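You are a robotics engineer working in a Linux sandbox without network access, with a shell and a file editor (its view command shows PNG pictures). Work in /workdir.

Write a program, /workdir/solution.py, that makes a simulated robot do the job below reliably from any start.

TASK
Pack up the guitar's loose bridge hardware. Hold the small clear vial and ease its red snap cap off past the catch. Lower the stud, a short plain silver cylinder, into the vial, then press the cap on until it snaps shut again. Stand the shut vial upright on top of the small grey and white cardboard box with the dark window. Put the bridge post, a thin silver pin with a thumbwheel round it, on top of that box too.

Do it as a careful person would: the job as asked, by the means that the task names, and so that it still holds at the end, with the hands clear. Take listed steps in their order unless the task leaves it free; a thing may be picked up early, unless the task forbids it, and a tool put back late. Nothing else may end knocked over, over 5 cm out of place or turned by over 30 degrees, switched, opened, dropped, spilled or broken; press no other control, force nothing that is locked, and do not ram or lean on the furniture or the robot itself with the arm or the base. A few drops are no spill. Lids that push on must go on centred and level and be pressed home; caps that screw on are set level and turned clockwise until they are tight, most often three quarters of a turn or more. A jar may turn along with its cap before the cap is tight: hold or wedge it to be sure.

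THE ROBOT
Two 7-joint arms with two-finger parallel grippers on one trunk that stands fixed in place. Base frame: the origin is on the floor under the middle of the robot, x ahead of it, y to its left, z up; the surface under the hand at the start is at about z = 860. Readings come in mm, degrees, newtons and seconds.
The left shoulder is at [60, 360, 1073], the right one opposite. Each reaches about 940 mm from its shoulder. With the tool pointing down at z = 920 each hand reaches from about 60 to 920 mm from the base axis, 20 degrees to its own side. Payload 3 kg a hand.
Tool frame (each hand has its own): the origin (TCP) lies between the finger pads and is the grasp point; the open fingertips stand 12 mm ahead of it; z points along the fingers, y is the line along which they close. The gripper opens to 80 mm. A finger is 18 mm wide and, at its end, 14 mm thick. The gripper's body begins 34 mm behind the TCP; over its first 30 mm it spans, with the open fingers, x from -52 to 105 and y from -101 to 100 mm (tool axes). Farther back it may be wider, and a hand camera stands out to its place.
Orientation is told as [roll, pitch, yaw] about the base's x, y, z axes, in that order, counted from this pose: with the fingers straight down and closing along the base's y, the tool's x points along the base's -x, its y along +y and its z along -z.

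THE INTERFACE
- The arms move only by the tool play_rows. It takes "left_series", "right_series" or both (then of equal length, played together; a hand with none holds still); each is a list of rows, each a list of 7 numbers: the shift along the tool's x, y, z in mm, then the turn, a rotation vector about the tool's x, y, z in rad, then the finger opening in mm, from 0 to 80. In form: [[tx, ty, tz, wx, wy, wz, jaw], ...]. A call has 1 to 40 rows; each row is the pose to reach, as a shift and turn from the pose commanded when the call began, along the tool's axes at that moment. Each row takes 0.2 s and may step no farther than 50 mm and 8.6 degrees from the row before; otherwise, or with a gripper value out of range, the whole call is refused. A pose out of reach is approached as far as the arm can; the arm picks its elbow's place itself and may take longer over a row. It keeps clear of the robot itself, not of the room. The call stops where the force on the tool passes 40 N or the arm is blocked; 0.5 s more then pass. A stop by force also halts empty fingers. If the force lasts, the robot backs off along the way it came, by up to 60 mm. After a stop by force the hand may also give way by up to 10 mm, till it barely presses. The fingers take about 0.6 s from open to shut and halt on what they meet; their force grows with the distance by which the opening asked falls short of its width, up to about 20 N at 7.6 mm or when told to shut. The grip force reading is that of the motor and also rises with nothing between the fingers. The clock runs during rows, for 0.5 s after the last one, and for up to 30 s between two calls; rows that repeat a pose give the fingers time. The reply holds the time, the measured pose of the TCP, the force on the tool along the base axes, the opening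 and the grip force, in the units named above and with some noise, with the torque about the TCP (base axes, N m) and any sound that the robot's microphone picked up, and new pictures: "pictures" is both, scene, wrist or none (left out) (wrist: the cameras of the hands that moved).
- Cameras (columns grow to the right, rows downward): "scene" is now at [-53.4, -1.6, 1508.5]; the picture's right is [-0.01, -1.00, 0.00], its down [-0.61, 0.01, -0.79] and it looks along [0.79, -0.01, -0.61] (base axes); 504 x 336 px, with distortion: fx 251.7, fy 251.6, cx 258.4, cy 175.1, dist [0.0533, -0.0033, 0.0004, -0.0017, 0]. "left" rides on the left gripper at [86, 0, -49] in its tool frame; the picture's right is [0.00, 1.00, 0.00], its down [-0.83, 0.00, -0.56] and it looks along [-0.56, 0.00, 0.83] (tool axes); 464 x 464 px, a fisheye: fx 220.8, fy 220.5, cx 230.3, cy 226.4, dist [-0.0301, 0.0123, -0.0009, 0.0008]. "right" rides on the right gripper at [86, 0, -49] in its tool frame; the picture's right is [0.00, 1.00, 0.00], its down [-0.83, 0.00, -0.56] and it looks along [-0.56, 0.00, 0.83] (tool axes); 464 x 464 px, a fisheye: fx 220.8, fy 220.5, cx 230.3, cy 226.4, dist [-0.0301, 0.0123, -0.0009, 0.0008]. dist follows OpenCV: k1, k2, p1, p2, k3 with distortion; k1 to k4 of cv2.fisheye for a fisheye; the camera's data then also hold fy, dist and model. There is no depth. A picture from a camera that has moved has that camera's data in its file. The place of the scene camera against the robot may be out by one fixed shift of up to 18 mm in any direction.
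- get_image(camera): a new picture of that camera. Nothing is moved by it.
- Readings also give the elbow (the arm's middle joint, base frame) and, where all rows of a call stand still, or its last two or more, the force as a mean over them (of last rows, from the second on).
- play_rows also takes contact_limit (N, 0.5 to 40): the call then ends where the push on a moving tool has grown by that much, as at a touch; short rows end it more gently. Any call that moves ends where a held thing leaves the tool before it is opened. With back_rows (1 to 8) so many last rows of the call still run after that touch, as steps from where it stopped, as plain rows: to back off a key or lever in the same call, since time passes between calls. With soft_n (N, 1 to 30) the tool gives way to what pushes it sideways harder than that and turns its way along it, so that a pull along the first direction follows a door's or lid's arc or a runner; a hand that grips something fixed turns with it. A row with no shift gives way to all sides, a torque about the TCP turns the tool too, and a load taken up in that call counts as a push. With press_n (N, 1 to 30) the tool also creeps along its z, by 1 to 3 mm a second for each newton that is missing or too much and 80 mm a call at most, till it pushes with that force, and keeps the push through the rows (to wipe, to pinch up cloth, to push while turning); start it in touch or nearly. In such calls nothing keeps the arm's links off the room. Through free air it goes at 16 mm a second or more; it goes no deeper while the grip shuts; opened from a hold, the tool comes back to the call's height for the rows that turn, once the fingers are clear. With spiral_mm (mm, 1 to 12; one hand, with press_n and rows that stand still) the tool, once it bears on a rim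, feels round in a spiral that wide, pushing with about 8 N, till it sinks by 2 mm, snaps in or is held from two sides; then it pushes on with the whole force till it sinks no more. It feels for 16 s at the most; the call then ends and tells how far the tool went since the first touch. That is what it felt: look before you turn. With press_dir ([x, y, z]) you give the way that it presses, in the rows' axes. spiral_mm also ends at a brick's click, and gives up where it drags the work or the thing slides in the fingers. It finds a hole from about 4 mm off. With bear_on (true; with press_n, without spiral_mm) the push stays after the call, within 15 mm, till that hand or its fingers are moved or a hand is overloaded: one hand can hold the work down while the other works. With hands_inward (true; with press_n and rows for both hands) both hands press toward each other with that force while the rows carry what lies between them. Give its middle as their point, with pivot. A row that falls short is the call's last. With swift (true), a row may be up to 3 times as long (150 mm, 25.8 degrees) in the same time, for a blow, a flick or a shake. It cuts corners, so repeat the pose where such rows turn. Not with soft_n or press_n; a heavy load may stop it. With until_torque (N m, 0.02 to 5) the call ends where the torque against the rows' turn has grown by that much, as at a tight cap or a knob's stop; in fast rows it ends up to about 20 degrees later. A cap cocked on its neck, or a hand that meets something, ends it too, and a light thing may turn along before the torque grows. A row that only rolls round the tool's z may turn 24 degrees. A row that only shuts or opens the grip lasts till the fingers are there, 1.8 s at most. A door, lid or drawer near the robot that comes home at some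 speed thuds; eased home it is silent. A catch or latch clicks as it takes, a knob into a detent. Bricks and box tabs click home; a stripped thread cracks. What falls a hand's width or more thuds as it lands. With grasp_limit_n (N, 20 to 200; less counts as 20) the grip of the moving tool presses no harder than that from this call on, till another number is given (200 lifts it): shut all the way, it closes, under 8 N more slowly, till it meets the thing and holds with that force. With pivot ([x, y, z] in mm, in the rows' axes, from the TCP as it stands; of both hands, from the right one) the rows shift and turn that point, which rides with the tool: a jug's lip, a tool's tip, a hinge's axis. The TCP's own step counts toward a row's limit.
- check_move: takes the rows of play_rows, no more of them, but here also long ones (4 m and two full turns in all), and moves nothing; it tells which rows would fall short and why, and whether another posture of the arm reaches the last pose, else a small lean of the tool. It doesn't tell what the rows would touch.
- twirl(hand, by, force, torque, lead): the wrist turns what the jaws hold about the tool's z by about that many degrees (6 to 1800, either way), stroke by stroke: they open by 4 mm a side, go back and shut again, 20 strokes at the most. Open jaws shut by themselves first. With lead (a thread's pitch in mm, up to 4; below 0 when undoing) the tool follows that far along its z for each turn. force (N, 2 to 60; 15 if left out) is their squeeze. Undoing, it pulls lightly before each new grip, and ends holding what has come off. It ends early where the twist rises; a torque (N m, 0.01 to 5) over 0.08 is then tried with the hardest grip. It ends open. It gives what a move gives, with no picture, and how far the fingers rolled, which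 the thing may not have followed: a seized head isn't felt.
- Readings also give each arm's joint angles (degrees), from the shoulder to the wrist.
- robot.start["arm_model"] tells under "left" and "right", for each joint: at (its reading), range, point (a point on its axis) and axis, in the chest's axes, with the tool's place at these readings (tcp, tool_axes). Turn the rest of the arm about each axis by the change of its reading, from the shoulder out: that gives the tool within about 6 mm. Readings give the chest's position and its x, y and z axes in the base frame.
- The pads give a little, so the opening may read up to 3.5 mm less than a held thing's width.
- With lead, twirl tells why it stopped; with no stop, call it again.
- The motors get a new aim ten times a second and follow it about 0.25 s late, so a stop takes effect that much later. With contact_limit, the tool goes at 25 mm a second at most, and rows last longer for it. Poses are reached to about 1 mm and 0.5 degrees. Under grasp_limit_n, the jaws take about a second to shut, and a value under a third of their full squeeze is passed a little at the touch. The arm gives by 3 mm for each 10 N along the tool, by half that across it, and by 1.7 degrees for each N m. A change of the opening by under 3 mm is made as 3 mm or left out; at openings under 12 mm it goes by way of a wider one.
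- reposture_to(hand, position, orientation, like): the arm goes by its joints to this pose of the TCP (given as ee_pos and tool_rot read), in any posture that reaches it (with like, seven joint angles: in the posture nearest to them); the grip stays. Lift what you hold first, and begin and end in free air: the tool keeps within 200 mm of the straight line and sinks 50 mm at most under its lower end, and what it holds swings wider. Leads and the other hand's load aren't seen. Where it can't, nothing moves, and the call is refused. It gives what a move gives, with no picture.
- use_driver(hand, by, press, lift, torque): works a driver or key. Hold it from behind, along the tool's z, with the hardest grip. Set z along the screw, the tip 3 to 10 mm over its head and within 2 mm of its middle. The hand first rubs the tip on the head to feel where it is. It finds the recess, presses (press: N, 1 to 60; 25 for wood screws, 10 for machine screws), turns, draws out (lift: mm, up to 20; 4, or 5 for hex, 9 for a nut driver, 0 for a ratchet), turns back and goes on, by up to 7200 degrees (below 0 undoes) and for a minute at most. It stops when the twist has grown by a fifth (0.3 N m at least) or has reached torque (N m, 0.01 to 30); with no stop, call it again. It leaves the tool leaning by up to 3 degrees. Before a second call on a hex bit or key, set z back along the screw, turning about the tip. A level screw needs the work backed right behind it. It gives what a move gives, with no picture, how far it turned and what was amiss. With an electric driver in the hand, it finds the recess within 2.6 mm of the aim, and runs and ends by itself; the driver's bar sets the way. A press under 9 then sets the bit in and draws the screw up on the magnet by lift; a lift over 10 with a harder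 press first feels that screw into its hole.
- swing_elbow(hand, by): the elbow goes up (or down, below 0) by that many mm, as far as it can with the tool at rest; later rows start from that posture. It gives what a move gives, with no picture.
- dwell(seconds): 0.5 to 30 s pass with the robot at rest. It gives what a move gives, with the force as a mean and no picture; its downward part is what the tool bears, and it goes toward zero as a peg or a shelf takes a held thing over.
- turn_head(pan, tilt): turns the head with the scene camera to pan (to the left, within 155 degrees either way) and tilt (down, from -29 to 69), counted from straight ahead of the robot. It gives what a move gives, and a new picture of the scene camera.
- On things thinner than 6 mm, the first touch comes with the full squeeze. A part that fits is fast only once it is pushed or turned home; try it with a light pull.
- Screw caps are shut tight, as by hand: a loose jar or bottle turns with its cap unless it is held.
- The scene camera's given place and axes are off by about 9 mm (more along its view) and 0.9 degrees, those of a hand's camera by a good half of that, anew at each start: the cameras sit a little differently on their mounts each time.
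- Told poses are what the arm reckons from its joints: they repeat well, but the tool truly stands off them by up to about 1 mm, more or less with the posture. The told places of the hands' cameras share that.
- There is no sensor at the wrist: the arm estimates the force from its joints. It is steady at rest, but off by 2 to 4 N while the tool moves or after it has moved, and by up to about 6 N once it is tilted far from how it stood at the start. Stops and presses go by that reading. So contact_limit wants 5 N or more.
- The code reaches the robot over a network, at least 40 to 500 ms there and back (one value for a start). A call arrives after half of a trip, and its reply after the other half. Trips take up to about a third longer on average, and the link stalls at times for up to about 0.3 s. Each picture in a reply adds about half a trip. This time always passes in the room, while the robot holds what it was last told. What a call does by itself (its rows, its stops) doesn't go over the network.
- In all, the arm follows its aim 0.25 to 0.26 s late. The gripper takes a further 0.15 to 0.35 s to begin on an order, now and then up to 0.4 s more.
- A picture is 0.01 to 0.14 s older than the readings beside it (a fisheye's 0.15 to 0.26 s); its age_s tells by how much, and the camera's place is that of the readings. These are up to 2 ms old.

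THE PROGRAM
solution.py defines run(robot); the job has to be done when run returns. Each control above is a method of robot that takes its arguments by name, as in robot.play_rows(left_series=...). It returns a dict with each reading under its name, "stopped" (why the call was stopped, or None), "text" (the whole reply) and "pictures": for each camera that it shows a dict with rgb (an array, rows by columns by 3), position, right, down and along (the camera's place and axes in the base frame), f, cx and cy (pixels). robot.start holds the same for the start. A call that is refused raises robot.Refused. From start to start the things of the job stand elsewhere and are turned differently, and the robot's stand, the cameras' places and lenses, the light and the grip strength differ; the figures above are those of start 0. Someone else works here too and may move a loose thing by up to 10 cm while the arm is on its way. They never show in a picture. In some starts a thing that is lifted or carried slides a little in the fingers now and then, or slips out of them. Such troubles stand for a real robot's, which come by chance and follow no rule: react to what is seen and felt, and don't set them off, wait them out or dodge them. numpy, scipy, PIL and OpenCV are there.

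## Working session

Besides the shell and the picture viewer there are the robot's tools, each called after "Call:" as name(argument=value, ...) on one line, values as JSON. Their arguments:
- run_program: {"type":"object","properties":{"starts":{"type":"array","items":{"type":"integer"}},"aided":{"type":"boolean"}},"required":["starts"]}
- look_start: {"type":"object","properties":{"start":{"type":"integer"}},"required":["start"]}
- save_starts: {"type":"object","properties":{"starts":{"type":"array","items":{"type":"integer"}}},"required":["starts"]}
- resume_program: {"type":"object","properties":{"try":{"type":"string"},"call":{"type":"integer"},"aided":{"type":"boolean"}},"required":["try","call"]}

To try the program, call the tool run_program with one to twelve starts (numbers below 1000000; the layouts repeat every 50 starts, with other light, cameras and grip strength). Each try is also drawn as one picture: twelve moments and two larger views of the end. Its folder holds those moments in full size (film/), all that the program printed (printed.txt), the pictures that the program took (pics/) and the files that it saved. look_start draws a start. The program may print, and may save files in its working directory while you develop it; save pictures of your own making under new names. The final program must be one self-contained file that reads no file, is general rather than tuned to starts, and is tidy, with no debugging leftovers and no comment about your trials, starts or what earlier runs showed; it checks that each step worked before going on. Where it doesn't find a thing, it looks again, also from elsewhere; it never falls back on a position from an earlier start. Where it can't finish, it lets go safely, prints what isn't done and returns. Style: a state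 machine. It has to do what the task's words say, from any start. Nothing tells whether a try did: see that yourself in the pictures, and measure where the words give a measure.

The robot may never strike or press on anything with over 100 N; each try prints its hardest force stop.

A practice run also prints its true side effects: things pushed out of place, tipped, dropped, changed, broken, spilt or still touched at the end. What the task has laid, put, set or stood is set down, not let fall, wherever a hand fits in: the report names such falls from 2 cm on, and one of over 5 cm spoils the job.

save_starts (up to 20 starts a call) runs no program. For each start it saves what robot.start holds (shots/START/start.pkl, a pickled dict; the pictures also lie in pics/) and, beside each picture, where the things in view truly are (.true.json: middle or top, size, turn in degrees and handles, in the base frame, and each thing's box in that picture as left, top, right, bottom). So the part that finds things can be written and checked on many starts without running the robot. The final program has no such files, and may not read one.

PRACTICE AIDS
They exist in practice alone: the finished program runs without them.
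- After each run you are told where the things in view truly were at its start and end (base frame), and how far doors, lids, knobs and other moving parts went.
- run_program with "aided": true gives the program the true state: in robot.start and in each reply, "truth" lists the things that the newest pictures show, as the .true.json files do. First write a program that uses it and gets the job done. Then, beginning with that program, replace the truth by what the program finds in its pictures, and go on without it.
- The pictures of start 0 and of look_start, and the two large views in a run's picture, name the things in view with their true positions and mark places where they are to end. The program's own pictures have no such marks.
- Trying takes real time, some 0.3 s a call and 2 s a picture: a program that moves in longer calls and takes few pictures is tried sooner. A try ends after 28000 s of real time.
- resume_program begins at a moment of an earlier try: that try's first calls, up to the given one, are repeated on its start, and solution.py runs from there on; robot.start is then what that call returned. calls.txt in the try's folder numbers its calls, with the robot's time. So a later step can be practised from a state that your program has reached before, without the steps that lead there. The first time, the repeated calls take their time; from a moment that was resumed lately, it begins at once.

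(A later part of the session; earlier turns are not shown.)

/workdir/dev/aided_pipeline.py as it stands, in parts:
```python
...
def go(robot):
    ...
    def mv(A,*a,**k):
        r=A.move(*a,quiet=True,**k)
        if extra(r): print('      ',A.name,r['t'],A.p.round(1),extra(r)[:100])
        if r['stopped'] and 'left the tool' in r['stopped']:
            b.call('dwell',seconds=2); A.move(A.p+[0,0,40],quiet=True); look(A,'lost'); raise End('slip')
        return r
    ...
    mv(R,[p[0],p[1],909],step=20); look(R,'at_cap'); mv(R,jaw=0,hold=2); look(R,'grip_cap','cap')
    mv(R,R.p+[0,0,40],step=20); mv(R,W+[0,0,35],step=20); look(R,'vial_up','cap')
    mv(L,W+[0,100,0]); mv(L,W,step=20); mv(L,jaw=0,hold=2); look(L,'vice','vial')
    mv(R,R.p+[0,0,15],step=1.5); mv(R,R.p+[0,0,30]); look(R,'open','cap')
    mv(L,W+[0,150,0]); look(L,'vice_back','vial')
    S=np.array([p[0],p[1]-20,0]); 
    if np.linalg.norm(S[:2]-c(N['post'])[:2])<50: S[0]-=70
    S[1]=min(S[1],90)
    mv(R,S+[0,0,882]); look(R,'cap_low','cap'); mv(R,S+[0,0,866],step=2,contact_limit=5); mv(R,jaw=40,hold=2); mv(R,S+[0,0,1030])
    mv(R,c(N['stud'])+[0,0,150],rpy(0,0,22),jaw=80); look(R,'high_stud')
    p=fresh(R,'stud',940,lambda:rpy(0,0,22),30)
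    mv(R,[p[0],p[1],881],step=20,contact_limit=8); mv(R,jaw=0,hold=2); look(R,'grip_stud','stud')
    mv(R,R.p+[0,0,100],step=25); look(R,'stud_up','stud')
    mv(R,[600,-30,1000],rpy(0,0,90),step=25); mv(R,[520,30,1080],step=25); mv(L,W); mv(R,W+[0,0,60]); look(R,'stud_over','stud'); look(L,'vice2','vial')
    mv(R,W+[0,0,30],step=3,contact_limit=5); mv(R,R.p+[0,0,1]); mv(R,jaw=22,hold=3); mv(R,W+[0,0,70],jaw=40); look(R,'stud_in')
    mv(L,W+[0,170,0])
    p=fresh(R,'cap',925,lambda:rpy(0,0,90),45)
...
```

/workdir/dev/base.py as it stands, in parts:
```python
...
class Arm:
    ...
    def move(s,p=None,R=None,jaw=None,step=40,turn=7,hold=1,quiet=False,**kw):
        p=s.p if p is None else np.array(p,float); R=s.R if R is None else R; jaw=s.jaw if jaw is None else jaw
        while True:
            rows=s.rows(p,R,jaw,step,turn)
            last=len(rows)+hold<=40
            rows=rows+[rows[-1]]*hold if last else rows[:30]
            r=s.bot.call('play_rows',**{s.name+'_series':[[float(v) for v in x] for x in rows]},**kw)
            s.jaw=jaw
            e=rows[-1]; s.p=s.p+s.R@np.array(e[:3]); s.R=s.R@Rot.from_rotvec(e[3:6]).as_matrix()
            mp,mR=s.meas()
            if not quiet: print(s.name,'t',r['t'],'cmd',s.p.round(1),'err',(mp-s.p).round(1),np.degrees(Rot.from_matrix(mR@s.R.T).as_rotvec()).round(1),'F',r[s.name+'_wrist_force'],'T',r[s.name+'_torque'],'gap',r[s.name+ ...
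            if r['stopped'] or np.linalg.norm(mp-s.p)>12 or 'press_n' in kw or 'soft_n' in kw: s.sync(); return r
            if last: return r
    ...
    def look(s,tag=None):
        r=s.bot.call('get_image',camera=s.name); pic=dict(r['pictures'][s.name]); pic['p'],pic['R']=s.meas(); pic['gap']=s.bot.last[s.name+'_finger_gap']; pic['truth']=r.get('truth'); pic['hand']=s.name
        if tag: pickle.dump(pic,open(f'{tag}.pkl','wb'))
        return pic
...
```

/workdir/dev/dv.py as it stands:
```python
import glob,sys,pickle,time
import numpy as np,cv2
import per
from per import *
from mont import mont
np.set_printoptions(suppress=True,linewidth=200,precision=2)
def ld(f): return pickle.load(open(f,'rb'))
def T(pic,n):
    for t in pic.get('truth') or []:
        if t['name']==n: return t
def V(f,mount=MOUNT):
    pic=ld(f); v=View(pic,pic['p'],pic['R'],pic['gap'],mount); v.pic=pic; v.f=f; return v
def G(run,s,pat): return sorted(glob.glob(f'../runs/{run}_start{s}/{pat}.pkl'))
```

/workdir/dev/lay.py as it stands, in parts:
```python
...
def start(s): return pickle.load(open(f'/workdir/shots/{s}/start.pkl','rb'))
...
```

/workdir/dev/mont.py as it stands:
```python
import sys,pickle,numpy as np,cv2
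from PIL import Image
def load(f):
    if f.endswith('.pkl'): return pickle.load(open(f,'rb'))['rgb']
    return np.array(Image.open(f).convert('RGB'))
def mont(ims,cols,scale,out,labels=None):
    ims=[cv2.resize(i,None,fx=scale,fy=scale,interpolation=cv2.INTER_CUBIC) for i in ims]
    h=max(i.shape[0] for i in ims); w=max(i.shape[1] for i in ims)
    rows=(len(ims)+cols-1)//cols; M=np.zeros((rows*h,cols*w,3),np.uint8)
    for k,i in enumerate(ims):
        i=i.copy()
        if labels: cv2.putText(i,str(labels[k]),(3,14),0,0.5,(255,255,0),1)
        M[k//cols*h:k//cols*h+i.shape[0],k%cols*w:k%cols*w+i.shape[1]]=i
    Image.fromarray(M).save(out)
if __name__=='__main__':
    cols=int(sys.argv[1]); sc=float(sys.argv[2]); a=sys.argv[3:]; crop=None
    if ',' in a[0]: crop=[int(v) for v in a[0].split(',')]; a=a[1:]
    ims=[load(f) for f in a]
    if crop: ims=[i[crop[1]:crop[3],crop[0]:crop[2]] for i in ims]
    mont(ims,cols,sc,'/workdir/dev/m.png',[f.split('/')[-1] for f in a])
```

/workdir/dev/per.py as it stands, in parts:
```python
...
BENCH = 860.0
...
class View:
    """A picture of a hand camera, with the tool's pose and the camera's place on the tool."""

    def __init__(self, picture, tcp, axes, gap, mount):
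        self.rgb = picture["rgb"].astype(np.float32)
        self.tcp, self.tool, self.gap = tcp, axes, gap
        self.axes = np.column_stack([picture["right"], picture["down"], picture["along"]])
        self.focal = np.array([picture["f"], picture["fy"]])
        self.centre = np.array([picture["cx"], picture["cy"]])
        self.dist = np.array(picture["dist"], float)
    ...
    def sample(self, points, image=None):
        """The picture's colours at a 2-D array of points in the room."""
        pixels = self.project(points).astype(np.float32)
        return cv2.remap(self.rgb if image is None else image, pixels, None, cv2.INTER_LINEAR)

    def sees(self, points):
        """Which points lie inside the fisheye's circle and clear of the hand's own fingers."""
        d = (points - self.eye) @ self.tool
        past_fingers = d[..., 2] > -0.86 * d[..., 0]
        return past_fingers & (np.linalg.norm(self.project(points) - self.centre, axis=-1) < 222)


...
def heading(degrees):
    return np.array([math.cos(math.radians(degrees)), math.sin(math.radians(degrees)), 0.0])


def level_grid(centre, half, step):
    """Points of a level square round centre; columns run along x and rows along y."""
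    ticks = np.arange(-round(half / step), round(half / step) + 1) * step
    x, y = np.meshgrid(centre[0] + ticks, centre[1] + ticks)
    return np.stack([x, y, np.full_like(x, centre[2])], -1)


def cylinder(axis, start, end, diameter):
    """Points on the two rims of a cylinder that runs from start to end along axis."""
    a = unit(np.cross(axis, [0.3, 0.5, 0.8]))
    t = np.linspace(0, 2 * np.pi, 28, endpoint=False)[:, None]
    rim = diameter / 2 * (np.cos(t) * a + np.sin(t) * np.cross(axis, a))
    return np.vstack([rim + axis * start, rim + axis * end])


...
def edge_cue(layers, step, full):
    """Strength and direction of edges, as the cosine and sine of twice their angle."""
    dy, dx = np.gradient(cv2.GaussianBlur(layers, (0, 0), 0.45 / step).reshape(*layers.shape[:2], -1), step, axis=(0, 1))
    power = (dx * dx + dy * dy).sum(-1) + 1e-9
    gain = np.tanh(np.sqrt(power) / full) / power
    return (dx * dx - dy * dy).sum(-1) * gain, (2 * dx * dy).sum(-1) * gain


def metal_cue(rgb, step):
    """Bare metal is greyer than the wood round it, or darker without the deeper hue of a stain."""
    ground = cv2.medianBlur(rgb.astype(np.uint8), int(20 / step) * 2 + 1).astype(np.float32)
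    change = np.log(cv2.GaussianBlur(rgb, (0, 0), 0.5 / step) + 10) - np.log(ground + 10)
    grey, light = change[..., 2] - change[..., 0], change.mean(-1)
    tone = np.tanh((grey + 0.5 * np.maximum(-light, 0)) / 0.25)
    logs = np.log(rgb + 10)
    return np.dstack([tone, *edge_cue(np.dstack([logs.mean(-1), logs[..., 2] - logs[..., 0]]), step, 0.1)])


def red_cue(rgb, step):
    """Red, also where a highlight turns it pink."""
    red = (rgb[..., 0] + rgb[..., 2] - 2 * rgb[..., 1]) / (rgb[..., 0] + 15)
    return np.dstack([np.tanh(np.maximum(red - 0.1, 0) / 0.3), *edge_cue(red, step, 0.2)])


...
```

View /workdir/dev/m.png

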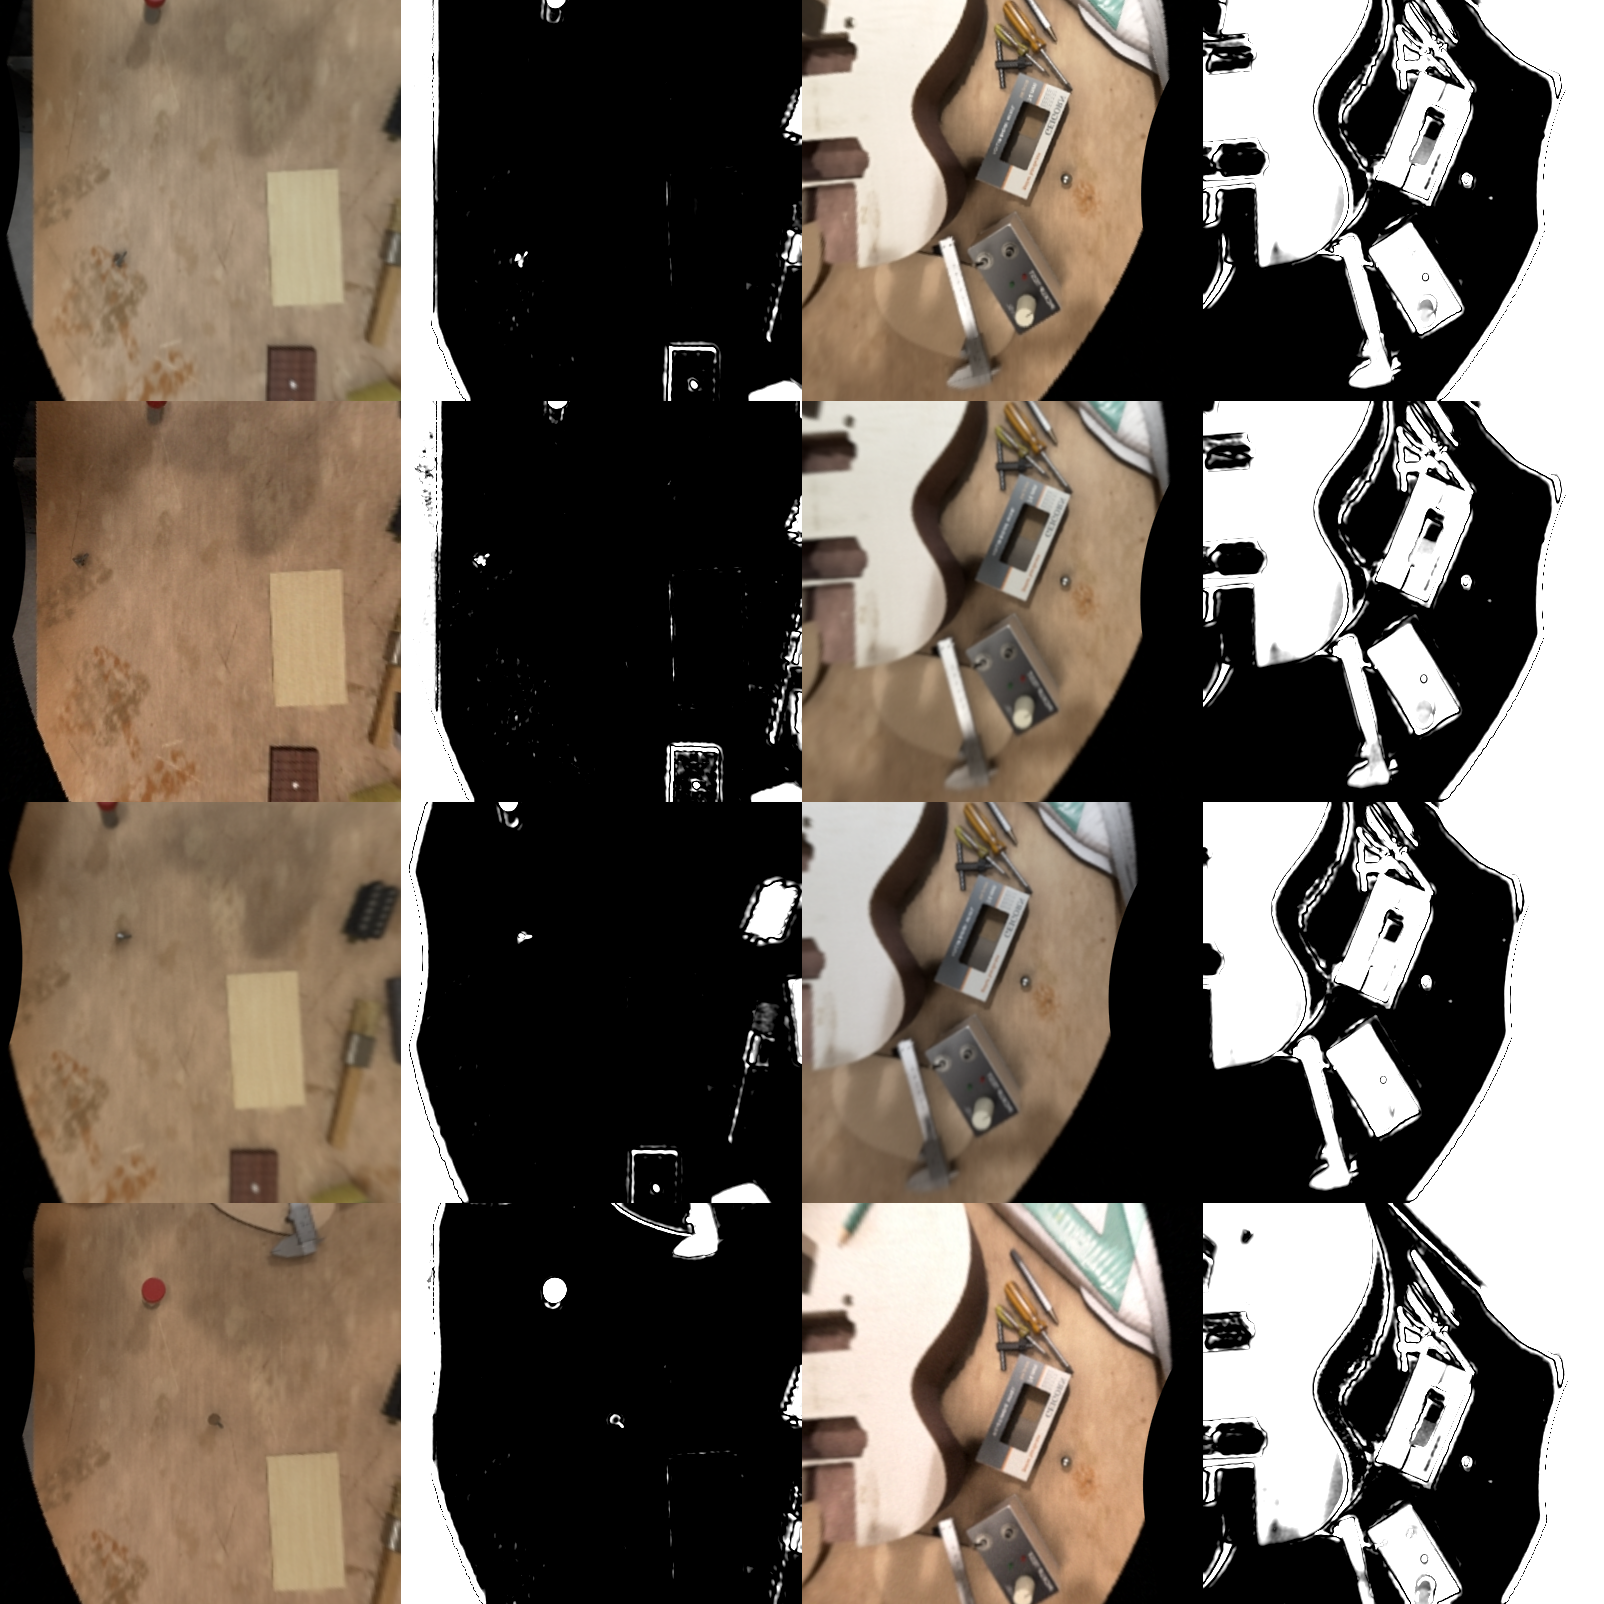

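```bash
cd /workdir/dev; cat >> per.py <<'E'


def print_cue(rgb, step):
    logs = np.log(rgb + 10)
    light = logs.mean(-1)
    return np.dstack([light, *edge_cue(np.dstack([light, logs[..., 2] - logs[..., 0]]), step, 0.2 / step)])


def box_stencil(yaw, step):
    """The box's top: a white half and a grey half, with the dark window across them."""
    grid = level_grid(np.zeros(3), 75, step)
    u, v = grid @ heading(yaw), grid @ heading(yaw + 90)
    inside = lambda distance: np.clip(distance / step + 0.5, 0, 1)
    top = inside(63 - abs(u)) * inside(30 - abs(v))
    window = inside(35.5 - abs(u - 1)) * inside(16.5 - abs(v - 1.8))
    white = top * inside(v - 1) * (1 - window)
    dark = top - white
    cos, sin = edge_cue((white - 0.7 * dark - 0.7 * window).astype(np.float32), step, 1 / step)
    length = np.hypot(cos, sin).sum()
    return np.dstack([0.25 * (white / white.sum() - dark / dark.sum()), cos / length, sin / length]).astype(np.float32)


def correlate(views, around, reach, half, step, cue, stencils):
    grid = level_grid(around, round(reach / step) * step + round(half / step) * step, step)
    total = 0
    for view in views:
        cues = (cue(view.sample(grid), step) * view.sees(grid)[..., None]).astype(np.float32)
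        total = total + np.array([cv2.matchTemplate(cues, s, cv2.TM_CCORR) for s in stencils(view)])
    k, i, j = np.unravel_index(np.argmax(total), total.shape)
    edge = round(half / step)
    return total[k, i, j] / len(views), grid[i + edge, j + edge], k


def find_box(views, around, reach):
    place, yaws = np.array([around[0], around[1], BENCH + 33]), np.arange(0, 360, 6.0)
    for step in (2.5, 1.0):
        stencils = [box_stencil(yaw, step) for yaw in yaws]
        score, place, k = correlate(views, place, reach, 75, step, print_cue, lambda view: stencils)
        yaw, yaws, reach = yaws[k], yaws[k] + np.arange(-5, 6), 6
    return score, place, yaw
E
cat > t9.py <<'E'
from dv import *
M=ld('mounts.pkl')
for s in range(1,19):
    out=''
    for f in (G('009',s,'*box')+G('009',s,'2[01]*') or G('008',s,'*calR[01]')+G('008',s,'*over_box')+G('008',s,'*post_over')+G('008',s,'*done')):
        v=V(f,M[s,'right']); t=T(v.pic,'bridge box'); t0=time.time(); sc,p,y=find_box([v],[720,-230],250)
        out+=f"  {sc:.2f} {(p-t['centre'])[:2].round()} {(y-t['yaw']+180)%360-180:.0f}"
    print(s,out,round(time.time()-t0,1))
for s in range(7,19):
    print([round(float(find_box([V(f,M[s,'left'])],[600,250],250)[0]),2) for f in G('009',s,'0[012]*')],end='')
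st=ld('../shots/0/start.pkl'); print()
for h in ('left','right'): print([(j['at'],j['range']) for j in st['arm_model'][h]['joints']] if 'joints' in st['arm_model'][h] else st['arm_model'][h])
print([k for k in st])
E
python3 t9.py
```

```text
1   1.02 [-160. -239.] 9  1.00 [  90. -170.] 125  0.93 [-154.   63.] -28  0.93 [-218. -153.] 90  0.94 [-223. -150.] 90 0.5
2   1.00 [-108. -188.] 6  1.00 [  80. -223.] 126  0.98 [ 196. -149.] -179  0.97 [-214. -157.] 90  0.96 [-215. -154.] 90 0.5
3   1.02 [-103. -198.] 7  1.01 [-274.  -50.] -59  1.03 [-156.   88.] -30  0.98 [-218. -155.] 90  0.98 [-222. -152.] 90 0.5
4   1.00 [-114. -160.] 3  1.02 [-202.   18.] -69  0.96 [-142.  -48.] -11  0.99 [-215. -157.] 90  0.97 [-216. -154.] 91 0.5
5   1.01 [-102. -154.] 8  1.09 [  91. -147.] 125  0.97 [-160.   92.] -31  0.97 [-208. -154.] 91  0.95 [-213. -150.] 90 0.5
6   1.00 [-170.    7.] -19  1.05 [  86. -223.] 125  0.97 [-164.   66.] -28  0.99 [-202. -158.] 90  0.99 [-210. -154.] 90 0.5
7   1.03 [  87. -214.] 135  0.97 [-234.   78.] -97  0.97 [  37. -219.] 116  0.97 [-64.  80.] 0 0.5
8   1.08 [-210. -106.] -12  1.06 [-240.  -88.] 61  1.01 [  88. -160.] 118  1.00 [  96. -148.] 134 0.5
9   1.12 [-202. -107.] -12  0.99 [-234.   78.] -92  0.98 [  77. -174.] 118  0.96 [  90. -146.] 133 0.5
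10   1.13 [-204. -109.] -12  1.05 [-244.  -80.] 48  1.01 [  54. -206.] 124  0.97 [  96. -150.] 132 0.5
11   1.09 [-200. -108.] -12  1.01 [-161.  102.] -90  0.97 [  92. -111.] 133  0.99 [-67.  80.] 1 0.5
12   1.04 [-195. -106.] -12  1.06 [-231.  -87.] 49  0.99 [  97. -148.] 124  0.99 [ 100. -146.] 134 0.5
13   1.10 [-202. -107.] -12  1.06 [-233.  -86.] 48  1.04 [  96. -155.] 120  1.01 [ 104. -144.] 133 0.5
14   1.11 [-200. -110.] -12  1.02 [-204.  -87.] 50  1.06 [  56. -206.] 117  0.96 [  96. -148.] 127 0.5
15   1.11 [-201. -106.] -12  1.02 [-161.  103.] -90  1.06 [  50. -200.] 116  1.01 [-69.  82.] 1 0.5
16   1.14 [-203. -108.] -12  1.06 [-240.  -82.] 48  1.06 [  76. -183.] 125  1.03 [ 102. -146.] 135 0.5
17   1.12 [-202. -103.] -12  1.06 [-229.  -88.] 49  1.02 [  76. -180.] 126  1.00 [ 106. -140.] 134 0.5
18   1.09 [-190. -223.] -12  1.04 [-272.   69.] -90  1.03 [  50. -210.] 123  0.99 [  97. -148.] 135 0.5
[0.98, 0.95, 0.95][0.97, 0.97, 0.96][0.98, 0.96, 0.95][0.92, 0.96, 0.93][0.9, 0.87, 0.91][0.93, 0.92, 0.92][0.91, 0.92, 0.94][0.94, 0.94, 0.93][1.01, 0.99, 0.93][0.95, 0.97, 0.94][1.0, 0.98, 0.94][0.93, 0.93, 0.94]
{'at': [9.1, -10.47, 6.08, 111.69, 1.12, 78.71, 14.87], 'range': [[-164.0, 164.0], [-99.0, 99.0], [-164.0, 164.0], [6.0, 174.0], [-164.0, 164.0], [-33.0, 179.0], [-209.0, 119.0]], 'point': [[60.0, 360.0, 0.0], [60.0, 360.0, 0.0], [3.3, 369.1, 310.7], [81.6, 347.7, 325.6], [460.7, 245.4, 331.4], [460.7, 245.4, 331.4], [545.8, 222.8, 224.5]], 'axis': [[0.0, 0.0, -1.0], [0.1582, 0.9874, 0.0], [0.1794, -0.0288, -0.9834], [0.2601, 0.9654, 0.0192], [-0.9479, 0.2515, 0.1956], [0.2565, 0.9665, 0.0001], [-0.0001, 0.0, 1.0]], 'slides': [False, False, False, False, False, False, False], 'tcp': [545.8, 222.8, 124.5], 'tool_axes': [[-1.0, -0.0001, -0.0001], [-0.0001, 1.0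, 0.0], [0.0001, 0.0, -1.0]]}
{'at': [9.24, -2.82, 5.23, 103.57, 0.26, 79.13, 14.42], 'range': [[-164.0, 164.0], [-99.0, 99.0], [-164.0, 164.0], [6.0, 174.0], [-164.0, 164.0], [-33.0, 179.0], [-209.0, 119.0]], 'point': [[60.0, -360.0, 0.0], [60.0, -360.0, 0.0], [44.7, -362.5, 315.6], [124.5, -341.9, 319.7], [504.6, -243.8, 329.0], [504.6, -243.8, 329.0], [590.1, -221.8, 222.2]], 'axis': [[0.0, 0.0, 1.0], [-0.1606, 0.987, 0.0], [-0.0485, -0.0079, 0.9988], [-0.2498, 0.9683, -0.0045], [0.9515, 0.2446, -0.1867], [-0.249, 0.9685, 0.0], [0.0019, 0.0005, -1.0]], 'slides': [False, False, False, False, False, False, False], 'tcp': [590.3, -221.7, 122.2], 'tool_axes': [[-1.0, 0.0, -0.0019], [0.0, 1.0, 0.0005], [0.0019, 0.0005, -1.0]]}
['stopped', 'text', 't', 'left_ee_pos', 'left_tool_rot', 'left_wrist_force', 'left_torque', 'left_finger_gap', 'left_gripper_force', 'left_joint angles', 'left_elbow', 'right_ee_pos', 'right_tool_rot', 'right_wrist_force', 'right_torque', 'right_finger_gap', 'right_gripper_force', 'right_joint angles', 'right_elbow', 'chest position', 'chest axes', 'head pan, tilt', 'pictures', 'arm_model']
```

```bash
cd /workdir/dev; python3 - <<'E'
s=open('per.py').read()
s=s.replace("return np.dstack([light, *edge_cue(np.dstack([light, logs","return np.dstack([np.tanh(2 * (light - np.median(light))), *edge_cue(np.dstack([light, logs")
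s=s.replace("0.25 * (white / white.sum()","0.15 * (white / white.sum()")
open('per.py','w').write(s)
E
python3 t9.py | head -19
```

```text
1   0.72 [-2. -2.] 1  0.78 [-4.  2.] 1  0.79 [-2. -2.] 1  0.68 [-2.  2.] 1  0.65 [-2.  2.] 1 0.5
2   0.75 [-2.  0.] 0  0.82 [-0.  1.] -1  0.82 [-2. -0.] 0  0.69 [-2.  1.] -1  0.66 [-2.  2.] -1 0.5
3   0.69 [-0. -4.] 0  0.79 [-2. -1.] 0  0.78 [ 0. -3.] 1  0.66 [-2. -0.] 0  0.62 [-2. -0.] 0 0.5
4   0.73 [-0. -2.] 0  0.80 [-2.  0.] 0  0.78 [-0. -0.] 1  0.65 [-2.  0.] 0  0.61 [-2.  0.] 0 0.5
5   0.75 [-0. -0.] 1  0.79 [-0.  2.] 1  0.79 [-2. -0.] 1  0.70 [-0.  2.] 1  0.67 [-0.  2.] 1 0.5
6   0.75 [-0. -2.] 1  0.81 [-2.  0.] 0  0.78 [-0. -0.] 0  0.66 [-0. -0.] 0  0.67 [-0.  0.] 0 0.5
7   0.84 [1. 0.] 0  0.82 [ 1. -2.] 0  0.81 [0. 0.] 0  0.59 [0. 0.] 0 0.4
8   0.83 [2. 1.] 0  0.76 [ 0. -2.] 0  0.81 [2. 0.] 0  0.67 [0. 0.] 0 0.5
9   0.79 [2. 2.] 1  0.79 [1. 0.] 1  0.78 [1. 2.] 1  0.49 [3. 0.] -179 0.5
10   0.81 [ 2. -0.] 0  0.81 [-0. -2.] 0  0.80 [ 1. -0.] 0  0.63 [-0.  0.] 0 0.5
11   0.83 [1. 0.] 0  0.78 [-0. -0.] 0  0.79 [0. 0.] 0  0.63 [ 0. -0.] 0 0.5
12   0.79 [2. 2.] 1  0.76 [ 2. -2.] 1  0.79 [2. 0.] 1  0.59 [0. 0.] 1 0.6
13   0.85 [1. 0.] 0  0.78 [ 0. -2.] 0  0.80 [ 0. -0.] 0  0.61 [-0.  0.] 0 0.5
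14   0.78 [2. 1.] 1  0.75 [ 2. -2.] 1  0.76 [2. 0.] 1  0.59 [0. 0.] 1 0.5
15   0.83 [1. 2.] 0  0.78 [ 0. -0.] 0  0.81 [0. 1.] 0  0.62 [0. 0.] 0 0.5
16   0.83 [1. 2.] 1  0.77 [ 0. -0.] 1  0.77 [0. 1.] 1  0.60 [0. 1.] 1 0.5
17   0.81 [3. 4.] 1  0.74 [ 2. -0.] 1  0.82 [2. 2.] 0  0.67 [0. 2.] 0 0.5
18   0.81 [ 2. -0.] 0  0.79 [ 0. -2.] 0  0.79 [ 2. -0.] 0  0.65 [0. 0.] 0 0.5
[0.18, 0.17, 0.25][0.22, 0.21, 0.15][0.23, 0.25, 0.14][0.16, 0.1, 0.42][0.24, 0.26, 0.29][0.21, 0.22, 0.27][0.26, 0.27, 0.28][0.22, 0.23, 0.45][0.33, 0.13, 0.13][0.17, 0.14, 0.41][0.16, 0.18, 0.25][0.16, 0.18, 0.43]
```

```bash
cd /workdir/dev; cat > sol.py <<'E'
"""Packs the guitar's bridge hardware: the stud into the vial, the vial and the post onto the box.

The left hand holds the vial as a vice while the right hand works the cap and the stud. A thing that
the right hand can't reach is brought over by the left and passed on by way of the bench. Things are
found in the hand cameras' pictures by their outlines. Lengths are in mm, angles in degrees.
"""
import math
import re
from collections import Counter, namedtuple

import cv2
import numpy as np
from scipy.spatial.transform import Rotation

UP = np.array([0.0, 0.0, 1.0])
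BENCH = 860.0
BOX_HEIGHT, VIAL_HEIGHT, STUD_HEIGHT = 33.0, 48.0, 16.0

MOUNT = np.array([86.0, 0.0, -49.0])            # a hand camera's nominal place in the tool frame
PAD_SIDE, PAD_THICK, PAD_TIP = 9.0, 10.0, 8.4   # the corner of a finger pad that faces this camera
FINGER = 13.0                                   # the TCP's height over a surface that the fingertips touch
REACH = 785.0                                   # from the shoulder, with the tool pointing down
TRAVEL = BENCH + 110                            # a TCP height that clears the things on the bench

VICE = np.array([480.0, 190.0, BENCH + 150])    # where the left hand holds the vial
VICE_YAW = 90.0                                 # the right hand's yaw there: its camera faces the left hand
SHARED = np.array([480.0, 40.0, BENCH])         # a part of the bench that both hands reach


# ---------------------------------------------------------------- geometry

def unit(vector):
    return vector / np.linalg.norm(vector, axis=-1, keepdims=True)


def heading(yaw, down=0.0):
    yaw, down = math.radians(yaw), math.radians(down)
    return np.array([math.cos(yaw) * math.cos(down), math.sin(yaw) * math.cos(down), -math.sin(down)])


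def at_height(place, z):
    return np.array([place[0], place[1], z])


def apart(a, b):
    return math.hypot(a[0] - b[0], a[1] - b[1])


def orientation(yaw, tilt):
    """Tool axes: the camera trails the yaw, and a tilt above 0 swings the fingers to the camera's side."""
    return Rotation.from_euler("ZY", [yaw, 180 + tilt], degrees=True).as_matrix()


def level_grid(centre, half, step):
    """Points of a level square round centre; columns run along x and rows along y."""
    ticks = np.arange(-round(half / step), round(half / step) + 1) * step
    x, y = np.meshgrid(centre[0] + ticks, centre[1] + ticks)
    return np.stack([x, y, np.full_like(x, centre[2])], -1)


def cylinder(axis, start, end, diameter):
    """Points on the two rims of a cylinder that runs from start to end along axis."""
    across = unit(np.cross(axis, [0.3, 0.5, 0.8]))
    angle = np.linspace(0, 2 * np.pi, 28, endpoint=False)[:, None]
    rim = diameter / 2 * (np.cos(angle) * across + np.sin(angle) * np.cross(axis, across))
    return np.vstack([rim + axis * start, rim + axis * end])


# ---------------------------------------------------------------- pictures

def blur(image, sigma):
    return cv2.GaussianBlur(image, (0, 0), sigma)


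class View:
    """A picture of a hand camera, with the tool's pose and the camera's place on the tool."""

    def __init__(self, picture, tcp, tool, gap, mount):
        self.rgb = picture["rgb"].astype(np.float32)
        self.tcp, self.tool, self.gap, self.mount = tcp, tool, gap, mount
        self.axes = np.column_stack([picture["right"], picture["down"], picture["along"]])
        self.focal = np.array([picture["f"], picture["fy"]])
        self.centre = np.array([picture["cx"], picture["cy"]])
        self.dist = picture["dist"]
        logs = np.log(self.rgb[40:290:3, 70:400:3] + 10)
        self.wood_warmth = max(np.percentile(logs[..., 0] - logs[..., 2], 65), 0.15)

    @property
    def eye(self):
        return self.tcp + self.tool @ self.mount

    def project(self, points):
        local = (points - self.eye) @ self.axes
        radius = np.hypot(local[..., 0], local[..., 1]) + 1e-9
        angle = np.arctan2(radius, local[..., 2])
        bent = angle * np.polyval([*self.dist[::-1], 1], angle * angle)
        return local[..., :2] * (bent / radius)[..., None] * self.focal + self.centre

    def sample(self, points):
        """The picture's colours at a grid of points in the room."""
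        return cv2.remap(self.rgb, self.project(points).astype(np.float32), None, cv2.INTER_LINEAR)

    def sees(self, points):
        """Which points lie inside the fisheye's circle and beyond the hand's own fingers."""
        ray = (points - self.eye) @ self.tool
        inside = np.linalg.norm(self.project(points) - self.centre, axis=-1) < 222
        return inside & (ray[..., 2] > -0.86 * ray[..., 0])

    def in_line(self, point, z):
        """The point at height z that shows at the same place in the picture as the given one."""
        return self.eye + (point - self.eye) * (z - self.eye[2]) / (point[2] - self.eye[2])


def mount_from_fingers(views):
    """The camera's true place on the tool, from where the corners of the two dark pads show."""
    step = 0.2
    y, z = np.meshgrid(np.arange(-12, 34, step), np.arange(-22, 30, step))
    flank_rows, pad_columns, finger_columns, slack = (round(mm / step) for mm in (13, 8, 5, 1.5))
    scores = []
    for side in (-1, 1):
        score = 0
        for view in views:
            local = np.stack([np.full_like(y, PAD_SIDE), side * (view.gap / 2 + y), z], -1)
            light = np.log(view.sample(view.tcp + local @ view.tool.T).mean(-1) + 30)
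            along, across = np.tanh(np.gradient(blur(light, 2), step))
            flank = cv2.blur(across, (1, flank_rows), anchor=(0, flank_rows - 1))
            pad_end = cv2.blur(along, (pad_columns, 1), anchor=(pad_columns - 1, 0))
            finger_end = cv2.blur(abs(along), (finger_columns, 1), anchor=(0, 0))
            score = score + np.maximum(flank, 0) * np.maximum(pad_end + 0.5 * finger_end, 0)
        scores.append(blur(score, 1))
    tip = z[np.argmax(scores[0].max(1) * scores[1].max(1)), 0]
    corners = [np.argmax(score * (abs(z - tip) <= slack * step)) for score in scores]
    ys, zs, half = y.flat[corners], z.flat[corners], views[0].gap / 2
    scale = (half + PAD_THICK) / (half + ys.mean())
    seen = np.array([PAD_SIDE, (ys[1] - ys[0]) / 2, zs.mean()])
    return np.array([PAD_SIDE, 0, PAD_TIP]) + (views[0].mount - seen) * scale


# A cue turns a level cut of a picture into three layers: a tone that marks the thing, and its edges.

def edges(layers, step, full):
    """Strength and direction of edges, as the cosine and the sine of twice their angle."""
    dy, dx = np.gradient(np.atleast_3d(blur(layers, 0.45 / step)), step, axis=(0, 1))
    power = (dx * dx + dy * dy).sum(-1) + 1e-9
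    gain = np.tanh(np.sqrt(power) / full) / power
    return (dx * dx - dy * dy).sum(-1) * gain, (2 * dx * dy).sum(-1) * gain


def light_and_hue(rgb):
    logs = np.log(rgb + 10)
    return np.dstack([logs.mean(-1), logs[..., 2] - logs[..., 0]])


def metal_cue(rgb, step):
    """Bare metal is greyer than the wood round it, or darker without the deeper hue of a stain."""
    ground = cv2.medianBlur(rgb.astype(np.uint8), int(20 / step) * 2 + 1).astype(np.float32)
    change = light_and_hue(blur(rgb, 0.5 / step)) - light_and_hue(ground)
    tone = np.tanh((change[..., 1] + 0.5 * np.maximum(-change[..., 0], 0)) / 0.25)
    return np.dstack([tone, *edges(light_and_hue(rgb), step, 0.1)])


def red_cue(rgb, step):
    """Red, also where a highlight turns it pink."""
    red = (rgb[..., 0] + rgb[..., 2] - 2 * rgb[..., 1]) / (rgb[..., 0] + 15)
    return np.dstack([np.tanh(np.maximum(red - 0.1, 0) / 0.3), *edges(red, step, 0.2)])


def print_cue(rgb, step):
    layers = light_and_hue(rgb)
    return np.dstack([np.tanh(2 * (layers[..., 0] - np.median(layers[..., 0]))), *edges(layers, step, 0.2 / step)])


def clutter(view, rgb, step):
    """From 0 on bare wood, stained or shaded, to 1 on what has another colour or sharp detail."""
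    red, green, blue = cv2.split(np.log(blur(rgb, 1 / step) + 10))
    pale = (0.7 - (red - blue) / view.wood_warmth) / 0.25
    tinted = (abs(red + blue - 2 * green) - 0.2) / 0.1
    detail = (abs(red - blur(red, 4 / step)) - 0.06) / 0.08
    return np.clip(np.maximum.reduce([pale, tinted, detail]), 0, 1)


def part_stencil(parts, eye, step, half):
    """The cue expected of a thing made of convex parts, seen from eye, on the level of its origin."""
    size = 2 * round(half / step) + 1
    body, whole = np.zeros((2, size, size), np.float32)
    for points, weight in parts:
        flat = eye[:2] + (points - eye)[:, :2] * (eye[2] / (eye[2] - points[:, 2]))[:, None]
        hull = cv2.convexHull(np.round((flat / step + size // 2) * 3 + 1).astype(np.int32))
        fine = cv2.fillConvexPoly(np.zeros((size * 3, size * 3), np.float32), hull, 1.0)
        mask = cv2.resize(fine, (size, size), interpolation=cv2.INTER_AREA)
        body, whole = np.maximum(body, mask * weight), np.maximum(whole, mask)
    ring = np.maximum(np.minimum(4 * blur(whole, 3 / step), 1) - 2 * blur(whole, 0.5 / step), 0)
    cos, sin = edges(body, step, 2.0)
    length = np.hypot(cos, sin).sum()
    return np.dstack([body / body.sum() - ring / ring.sum(), cos / length, sin / length]) / 2


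def box_stencil(yaw, step, half):
    """The cue expected of the box's top: a white half and a grey half, with the window across them."""
    def inside(distance):
        return np.clip(distance / step + 0.5, 0, 1)

    grid = level_grid(np.zeros(3), half, step)
    along, across = grid @ heading(yaw), grid @ heading(yaw + 90)
    top = inside(63 - abs(along)) * inside(30 - abs(across))
    window = inside(35.5 - abs(along - 1)) * inside(16.5 - abs(across - 1.8))
    white = top * inside(across - 1) * (1 - window)
    dark = top - white
    cos, sin = edges(white - 0.7 * (dark + window), step, 1 / step)
    length = np.hypot(cos, sin).sum()
    return np.dstack([0.15 * (white / white.sum() - dark / dark.sum()), cos / length, sin / length])


def best_fit(view, around, reach, step, cue, stencils):
    """The score, the place and the index of the stencil that fits best within reach of a point."""
    border = len(stencils[0]) // 2
    grid = level_grid(around, reach + border * step, step)
    layers = cue(view.sample(grid), step).astype(np.float32)
    scores = np.array([cv2.matchTemplate(layers, s.astype(np.float32), cv2.TM_CCORR) for s in stencils])
    index, row, column = np.unravel_index(np.argmax(scores), scores.shape)
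    return scores[index, row, column], grid[row + border, column + border], index


# ---------------------------------------------------------------- the things

# A way in which a thing can rest: the height of its origin, its parts for each yaw, and the height
# of the TCP over the support when it is gripped.
Rest = namedtuple("Rest", "lying height shapes grip")
# least is the score from which a close look counts as the thing; widths are the gaps that it gives.
Kind = namedtuple("Kind", "name cue radius least opening widths rests")
Sighting = namedtuple("Sighting", "kind rest place yaw score")


def post_parts(axis):
    return [(cylinder(axis, -1.75, 1.75, 15.3), 0.45), (cylinder(axis, 1.75, 5.3, 7.0), 1.0),
            (cylinder(axis, 5.3, 17.5, 3.7), 1.0)]


def cap_parts(axis):
    return [(cylinder(axis, -6, 6, 24.4), 1.0)]


STUD_PARTS = [(cylinder(UP, -0.5, 0, 13.6), 1.0), (cylinder(UP, -STUD_HEIGHT, 0, 13.6), 0.25)]

VIAL = Kind("vial", red_cue, 12, 0.45, 45, (20, 26), [Rest(False, VIAL_HEIGHT - 6, {0: cap_parts(UP)}, VIAL_HEIGHT + 1)])
CAP = Kind("cap", red_cue, 12, 0.45, 45, (20, 26), [Rest(False, 6, {0: cap_parts(UP)}, FINGER)])
STUD = Kind("stud", metal_cue, 7, 0.38, 30, (11, 16.5), [Rest(False, STUD_HEIGHT, {0: STUD_PARTS}, FINGER + 6)])
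POST = Kind("post", metal_cue, 8, 0.33, 32, (11, 16.5), [
    Rest(True, 7.9, {yaw: post_parts(heading(yaw, 18)) for yaw in range(0, 360, 10)}, FINGER),
    Rest(False, 1.75, {0: post_parts(UP)}, FINGER)])


def identify(view, kind, near, reach=10.0, rests=None):
    """How and where the thing rests if it is what shows near that point."""
    sightings = []
    for rest in rests or kind.rests:
        around = view.in_line(near, BENCH + rest.height)
        yaws, step = list(rest.shapes), 0.5
        half = 1.3 * max(np.linalg.norm(points, axis=1).max() for points, _ in rest.shapes[yaws[0]]) + 6
        stencils = [part_stencil(rest.shapes[yaw], view.eye - around, step, half) for yaw in yaws]
        score, place, index = best_fit(view, around, reach, step, kind.cue, stencils)
        sightings.append(Sighting(kind, rest, place, yaws[index], score))
    return max(sightings, key=lambda sighting: sighting.score)


def likely_spots(view, kind, centre, half):
    """Places where the thing's cue stands out as a small patch on plain wood, the clearest first."""
    step, outer = 1.25, kind.radius + 20
    grid = level_grid(at_height(centre, BENCH + kind.rests[0].height), half + outer, step)
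    far = np.linalg.norm(level_grid(np.zeros(3), outer, step), axis=-1)
    ring = ((far > kind.radius + 8) & (far < outer)).astype(np.float32)
    rgb = view.sample(grid)
    tone = np.maximum(kind.cue(rgb, step)[..., 0], 0)
    score = blur(tone, kind.radius / 2 / step) - cv2.filter2D(tone + clutter(view, rgb, step), -1, ring / ring.sum())
    usable = view.sees(grid) & (abs(grid - centre)[..., :2].max(-1) <= half)
    score = (score * np.sqrt(unit(view.eye - grid)[..., 2])).astype(np.float32)
    peaks = (score == cv2.dilate(score, np.ones((17, 17)))) & (score > 0.15) & usable
    return [(score[row, column], grid[row, column])
            for row, column in sorted(np.argwhere(peaks), key=lambda peak: -score[tuple(peak)])]


def likely_sightings(view, kind, centre, half):
    ranked = []
    for clearness, spot in likely_spots(view, kind, centre, half)[:5]:
        sighting = identify(view, kind, spot)
        ranked.append((clearness + sighting.score, sighting))
    return [sighting for rank, sighting in sorted(ranked, key=lambda pair: -pair[0]) if rank > 0.55]


def locate_box(view, around, reach):
    """The middle of the box's top and the yaw of its long side, or None."""
    place, yaws = at_height(around, BENCH + BOX_HEIGHT), np.arange(0, 360, 6.0)
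    for step in (2.5, 1.0):
        score, place, index = best_fit(view, place, reach, step, print_cue, [box_stencil(yaw, step, 75) for yaw in yaws])
        yaw, yaws, reach = yaws[index], yaws[index] + np.arange(-5, 6), 6
    return (place, yaw) if score > 0.5 else None


def free_spot(view, wanted, allowed):
    """The allowed place with bare bench all round it that lies nearest to the wanted one."""
    step = 2.0
    grid = level_grid(at_height(wanted, BENCH), 170, step)
    bare = (clutter(view, view.sample(grid), step) < 0.5) & view.sees(grid)
    room = cv2.distanceTransform(np.pad(bare, 1).astype(np.uint8), cv2.DIST_L2, 5)[1:-1, 1:-1] * step
    merit = np.minimum(room, 50) - 0.15 * np.linalg.norm(grid - grid[85, 85], axis=-1) - 1000 * ~allowed(grid)
    return grid[np.unravel_index(np.argmax(merit), merit.shape)]


def cap_top_under(view, axis_place):
    """The height of the top of a cap that stands on the upright line through that place, or None."""
    fits = []
    for z in np.arange(axis_place[2] - 12, axis_place[2] + 12, 0.5):
        middle = at_height(axis_place, z - 6)
        stencil = part_stencil(cap_parts(UP), view.eye - middle, 0.5, 28)
        fits.append((best_fit(view, middle, 0, 0.5, red_cue, [stencil])[0], z))
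    score, top = max(fits)
    return top if score > 0.35 else None


# ---------------------------------------------------------------- the robot

class Setback(Exception):
    """A step didn't work; the argument says how."""


class Link:
    """The robot's controls, with the newest readings and the sounds heard since they were last asked for."""

    def __init__(self, robot):
        self.robot, self.readings, self.sounds = robot, dict(robot.start), []

    def call(self, control, **arguments):
        try:
            reply = getattr(self.robot, control)(**arguments)
        except self.robot.Refused as refusal:
            raise Setback(f"{control} was refused: {refusal}") from None
        self.readings.update(reply)
        self.sounds += re.findall(r"heard: (.*)", reply["text"])
        return reply

    def heard(self):
        sounds, self.sounds = " ".join(self.sounds), []
        return sounds


class Hand:
    """One arm. Its pose is a place, a yaw that is counted through whole turns, and a tilt."""

    def __init__(self, link, name):
        self.link, self.name = link, name
        self.side = 1 if name == "left" else -1
        self.shoulder = np.array([60.0, 360.0 * self.side])
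        self.mount, self.jaw, self.holds = MOUNT, self.gap, None
        self.yaw = self.tilt = 0.0
        self.read_angles()

    @property
    def tcp(self):
        return np.array(self.link.readings[self.name + "_ee_pos"], float)

    @property
    def tool(self):
        turn = Rotation.from_euler("xyz", self.link.readings[self.name + "_tool_rot"], degrees=True)
        return turn.as_matrix() @ orientation(0, 0)

    @property
    def gap(self):
        return self.link.readings[self.name + "_finger_gap"]

    @property
    def push(self):
        """The upward force on the tool."""
        return self.link.readings[self.name + "_wrist_force"][2]

    def read_angles(self):
        tool = self.tool
        self.yaw += (math.degrees(math.atan2(-tool[0, 1], tool[1, 1])) - self.yaw + 180) % 360 - 180
        self.tilt = math.degrees(math.atan2(-tool[:, 2] @ heading(self.yaw), -tool[2, 2]))

    def bearing(self, place):
        return math.degrees(math.atan2(place[1] - self.shoulder[1], place[0] - self.shoulder[0]))

    def reaches(self, place, margin=0.0):
        return apart(place, self.shoulder) < REACH - margin

    def yaws(self, place, yaw, period):
        """The yaws, a period apart, that the wrist can take at that place, the nearest first."""
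        options = yaw % period + np.arange(-360, 360, period)
        turns = self.side * (options - self.bearing(place))
        return sorted(options[(turns > -197) & (turns < 107)], key=lambda option: abs(option - self.yaw))

    def play(self, rows, **options):
        """Plays the rows and tells whether they ended at a touch; any other stop is a setback."""
        series = [[float(value) for value in (*row, self.jaw)] for row in rows]
        stopped = self.link.call("play_rows", **{self.name + "_series": series}, **options)["stopped"]
        if self.holds and (self.gap < self.holds.widths[0] - 3 or "left the tool" in (stopped or "")):
            self.link.call("dwell", seconds=1.0)
            if self.gap < self.holds.widths[0] - 3:
                raise Setback(f"the {self.holds.name} slipped out of the {self.name} hand")
        elif stopped and "contact_limit" not in options:
            raise Setback(f"the {self.name} hand was stopped: {stopped}")
        return bool(stopped)

    def move(self, place=None, yaw=None, tilt=None, jaw=None, step=None):
        """Goes straight to the pose; what is left out stays as it is."""
        goal = np.array([*(self.tcp if place is None else place),
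                         self.yaw if yaw is None else yaw, self.tilt if tilt is None else tilt])
        self.jaw = self.jaw if jaw is None else jaw
        step = step or (20 if self.holds else 40)
        while True:
            start, tool = np.array([*self.tcp, self.yaw, self.tilt]), self.tool
            way = goal - start
            count = math.ceil(max(np.linalg.norm(way[:3]) / step, np.linalg.norm(way[3:]) / 7, 1))
            poses = [start + way * min(k / count, 1) for k in range(1, min(count + 1, 40) + 1)]
            rows = [[*(pose[:3] - start[:3]) @ tool,
                     *Rotation.from_matrix(tool.T @ orientation(*pose[3:])).as_rotvec()] for pose in poses]
            try:
                stopped = self.play(rows)
                self.yaw, self.tilt = poses[-1][3:]
            finally:
                self.read_angles()
            if count <= 40 and not stopped:
                return

    def settle(self, place):
        """Moves to the place, and makes up for what the arm falls short by."""
        for _ in range(3):
            if np.linalg.norm(self.tcp - place) > 0.5:
                self.move(place, step=15)

    def lift(self, by, step=15.0, **options):
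        """Moves straight up, or down; tells whether it ended at a touch."""
        count = min(math.ceil(abs(by) / step) or 1, 40)
        return self.play([[*(UP * by * k / count) @ self.tool, 0, 0, 0] for k in range(1, count + 1)], **options)

    def lower_onto(self, z, early=6.0, late=5.0):
        """Feels its way down to a touch that is expected at TCP height z; tells where it came, if it did."""
        if self.tcp[2] > z + early + 1 and self.lift(z + early - self.tcp[2], 5, contact_limit=7):
            return self.unload()
        return self.unload() if self.lift(z - late - self.tcp[2], 1, contact_limit=5) else None

    def unload(self):
        height = self.tcp[2]
        self.lift(2.0, 2)
        return height

    def set_jaw(self, jaw):
        self.jaw = jaw
        self.play([[0] * 6] * 3)

    def grip(self, kind):
        """Shuts the fingers and tells whether the gap is that of the thing; if not, they open again."""
        self.set_jaw(0)
        if kind.widths[0] < self.gap < kind.widths[1]:
            self.holds = kind
        else:
            self.set_jaw(kind.opening)
        return self.holds is kind

    def release(self, by=12.0):
        self.holds = None
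        self.set_jaw(self.gap + by)

    def travel(self, place, yaw=None, tilt=0.0, jaw=None):
        """Goes to the place at a height that clears the things on the bench, with what it holds."""
        clear = TRAVEL + (35 if self.holds is VIAL else 0)
        if apart(place, self.tcp) > 100 or (yaw is not None and abs(yaw - self.yaw) > 30):
            if self.tcp[2] < clear - 5:
                self.move(at_height(self.tcp, clear))
            if place[2] < clear - 5:
                self.move(at_height(place, clear), yaw, tilt, jaw)
        self.move(place, yaw, tilt, jaw)

    def look(self):
        picture = self.link.call("get_image", camera=self.name)["pictures"][self.name]
        return View(picture, self.tcp, self.tool, self.gap, self.mount)

    def look_down_on(self, place, height, yaw=None):
        """A picture from over the place, with the TCP at that height over the bench."""
        def stand(option):
            return at_height(place, BENCH + height) + 70 * heading(option)

        wanted = self.yaw if yaw is None else yaw
        options = [option for option in self.yaws(place, wanted, 15) if option in self.yaws(stand(option), option, 15)
                   and self.reaches(stand(option), 0.2 * height) and apart(stand(option), self.shoulder) > 270]
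        if not options:
            raise Setback(f"the {self.name} hand can't get over {place.round()}")
        best = min(options, key=lambda option: abs(option - wanted))
        self.travel(stand(best), best)
        return self.look()

    def calibrate(self, centre):
        """Finds the camera's place on the tool, with different ground behind the fingers each time."""
        views = []
        for shift, yaw in ((0, 0), (40, 25), (0, 50)):
            self.move(centre + shift * heading(0), -self.side * yaw, 0, 80)
            views.append(self.look())
        mount = mount_from_fingers(views)
        if np.linalg.norm(mount - MOUNT) > 18:
            raise Setback(f"the {self.name} camera doesn't show the fingers where they should be")
        self.mount = mount


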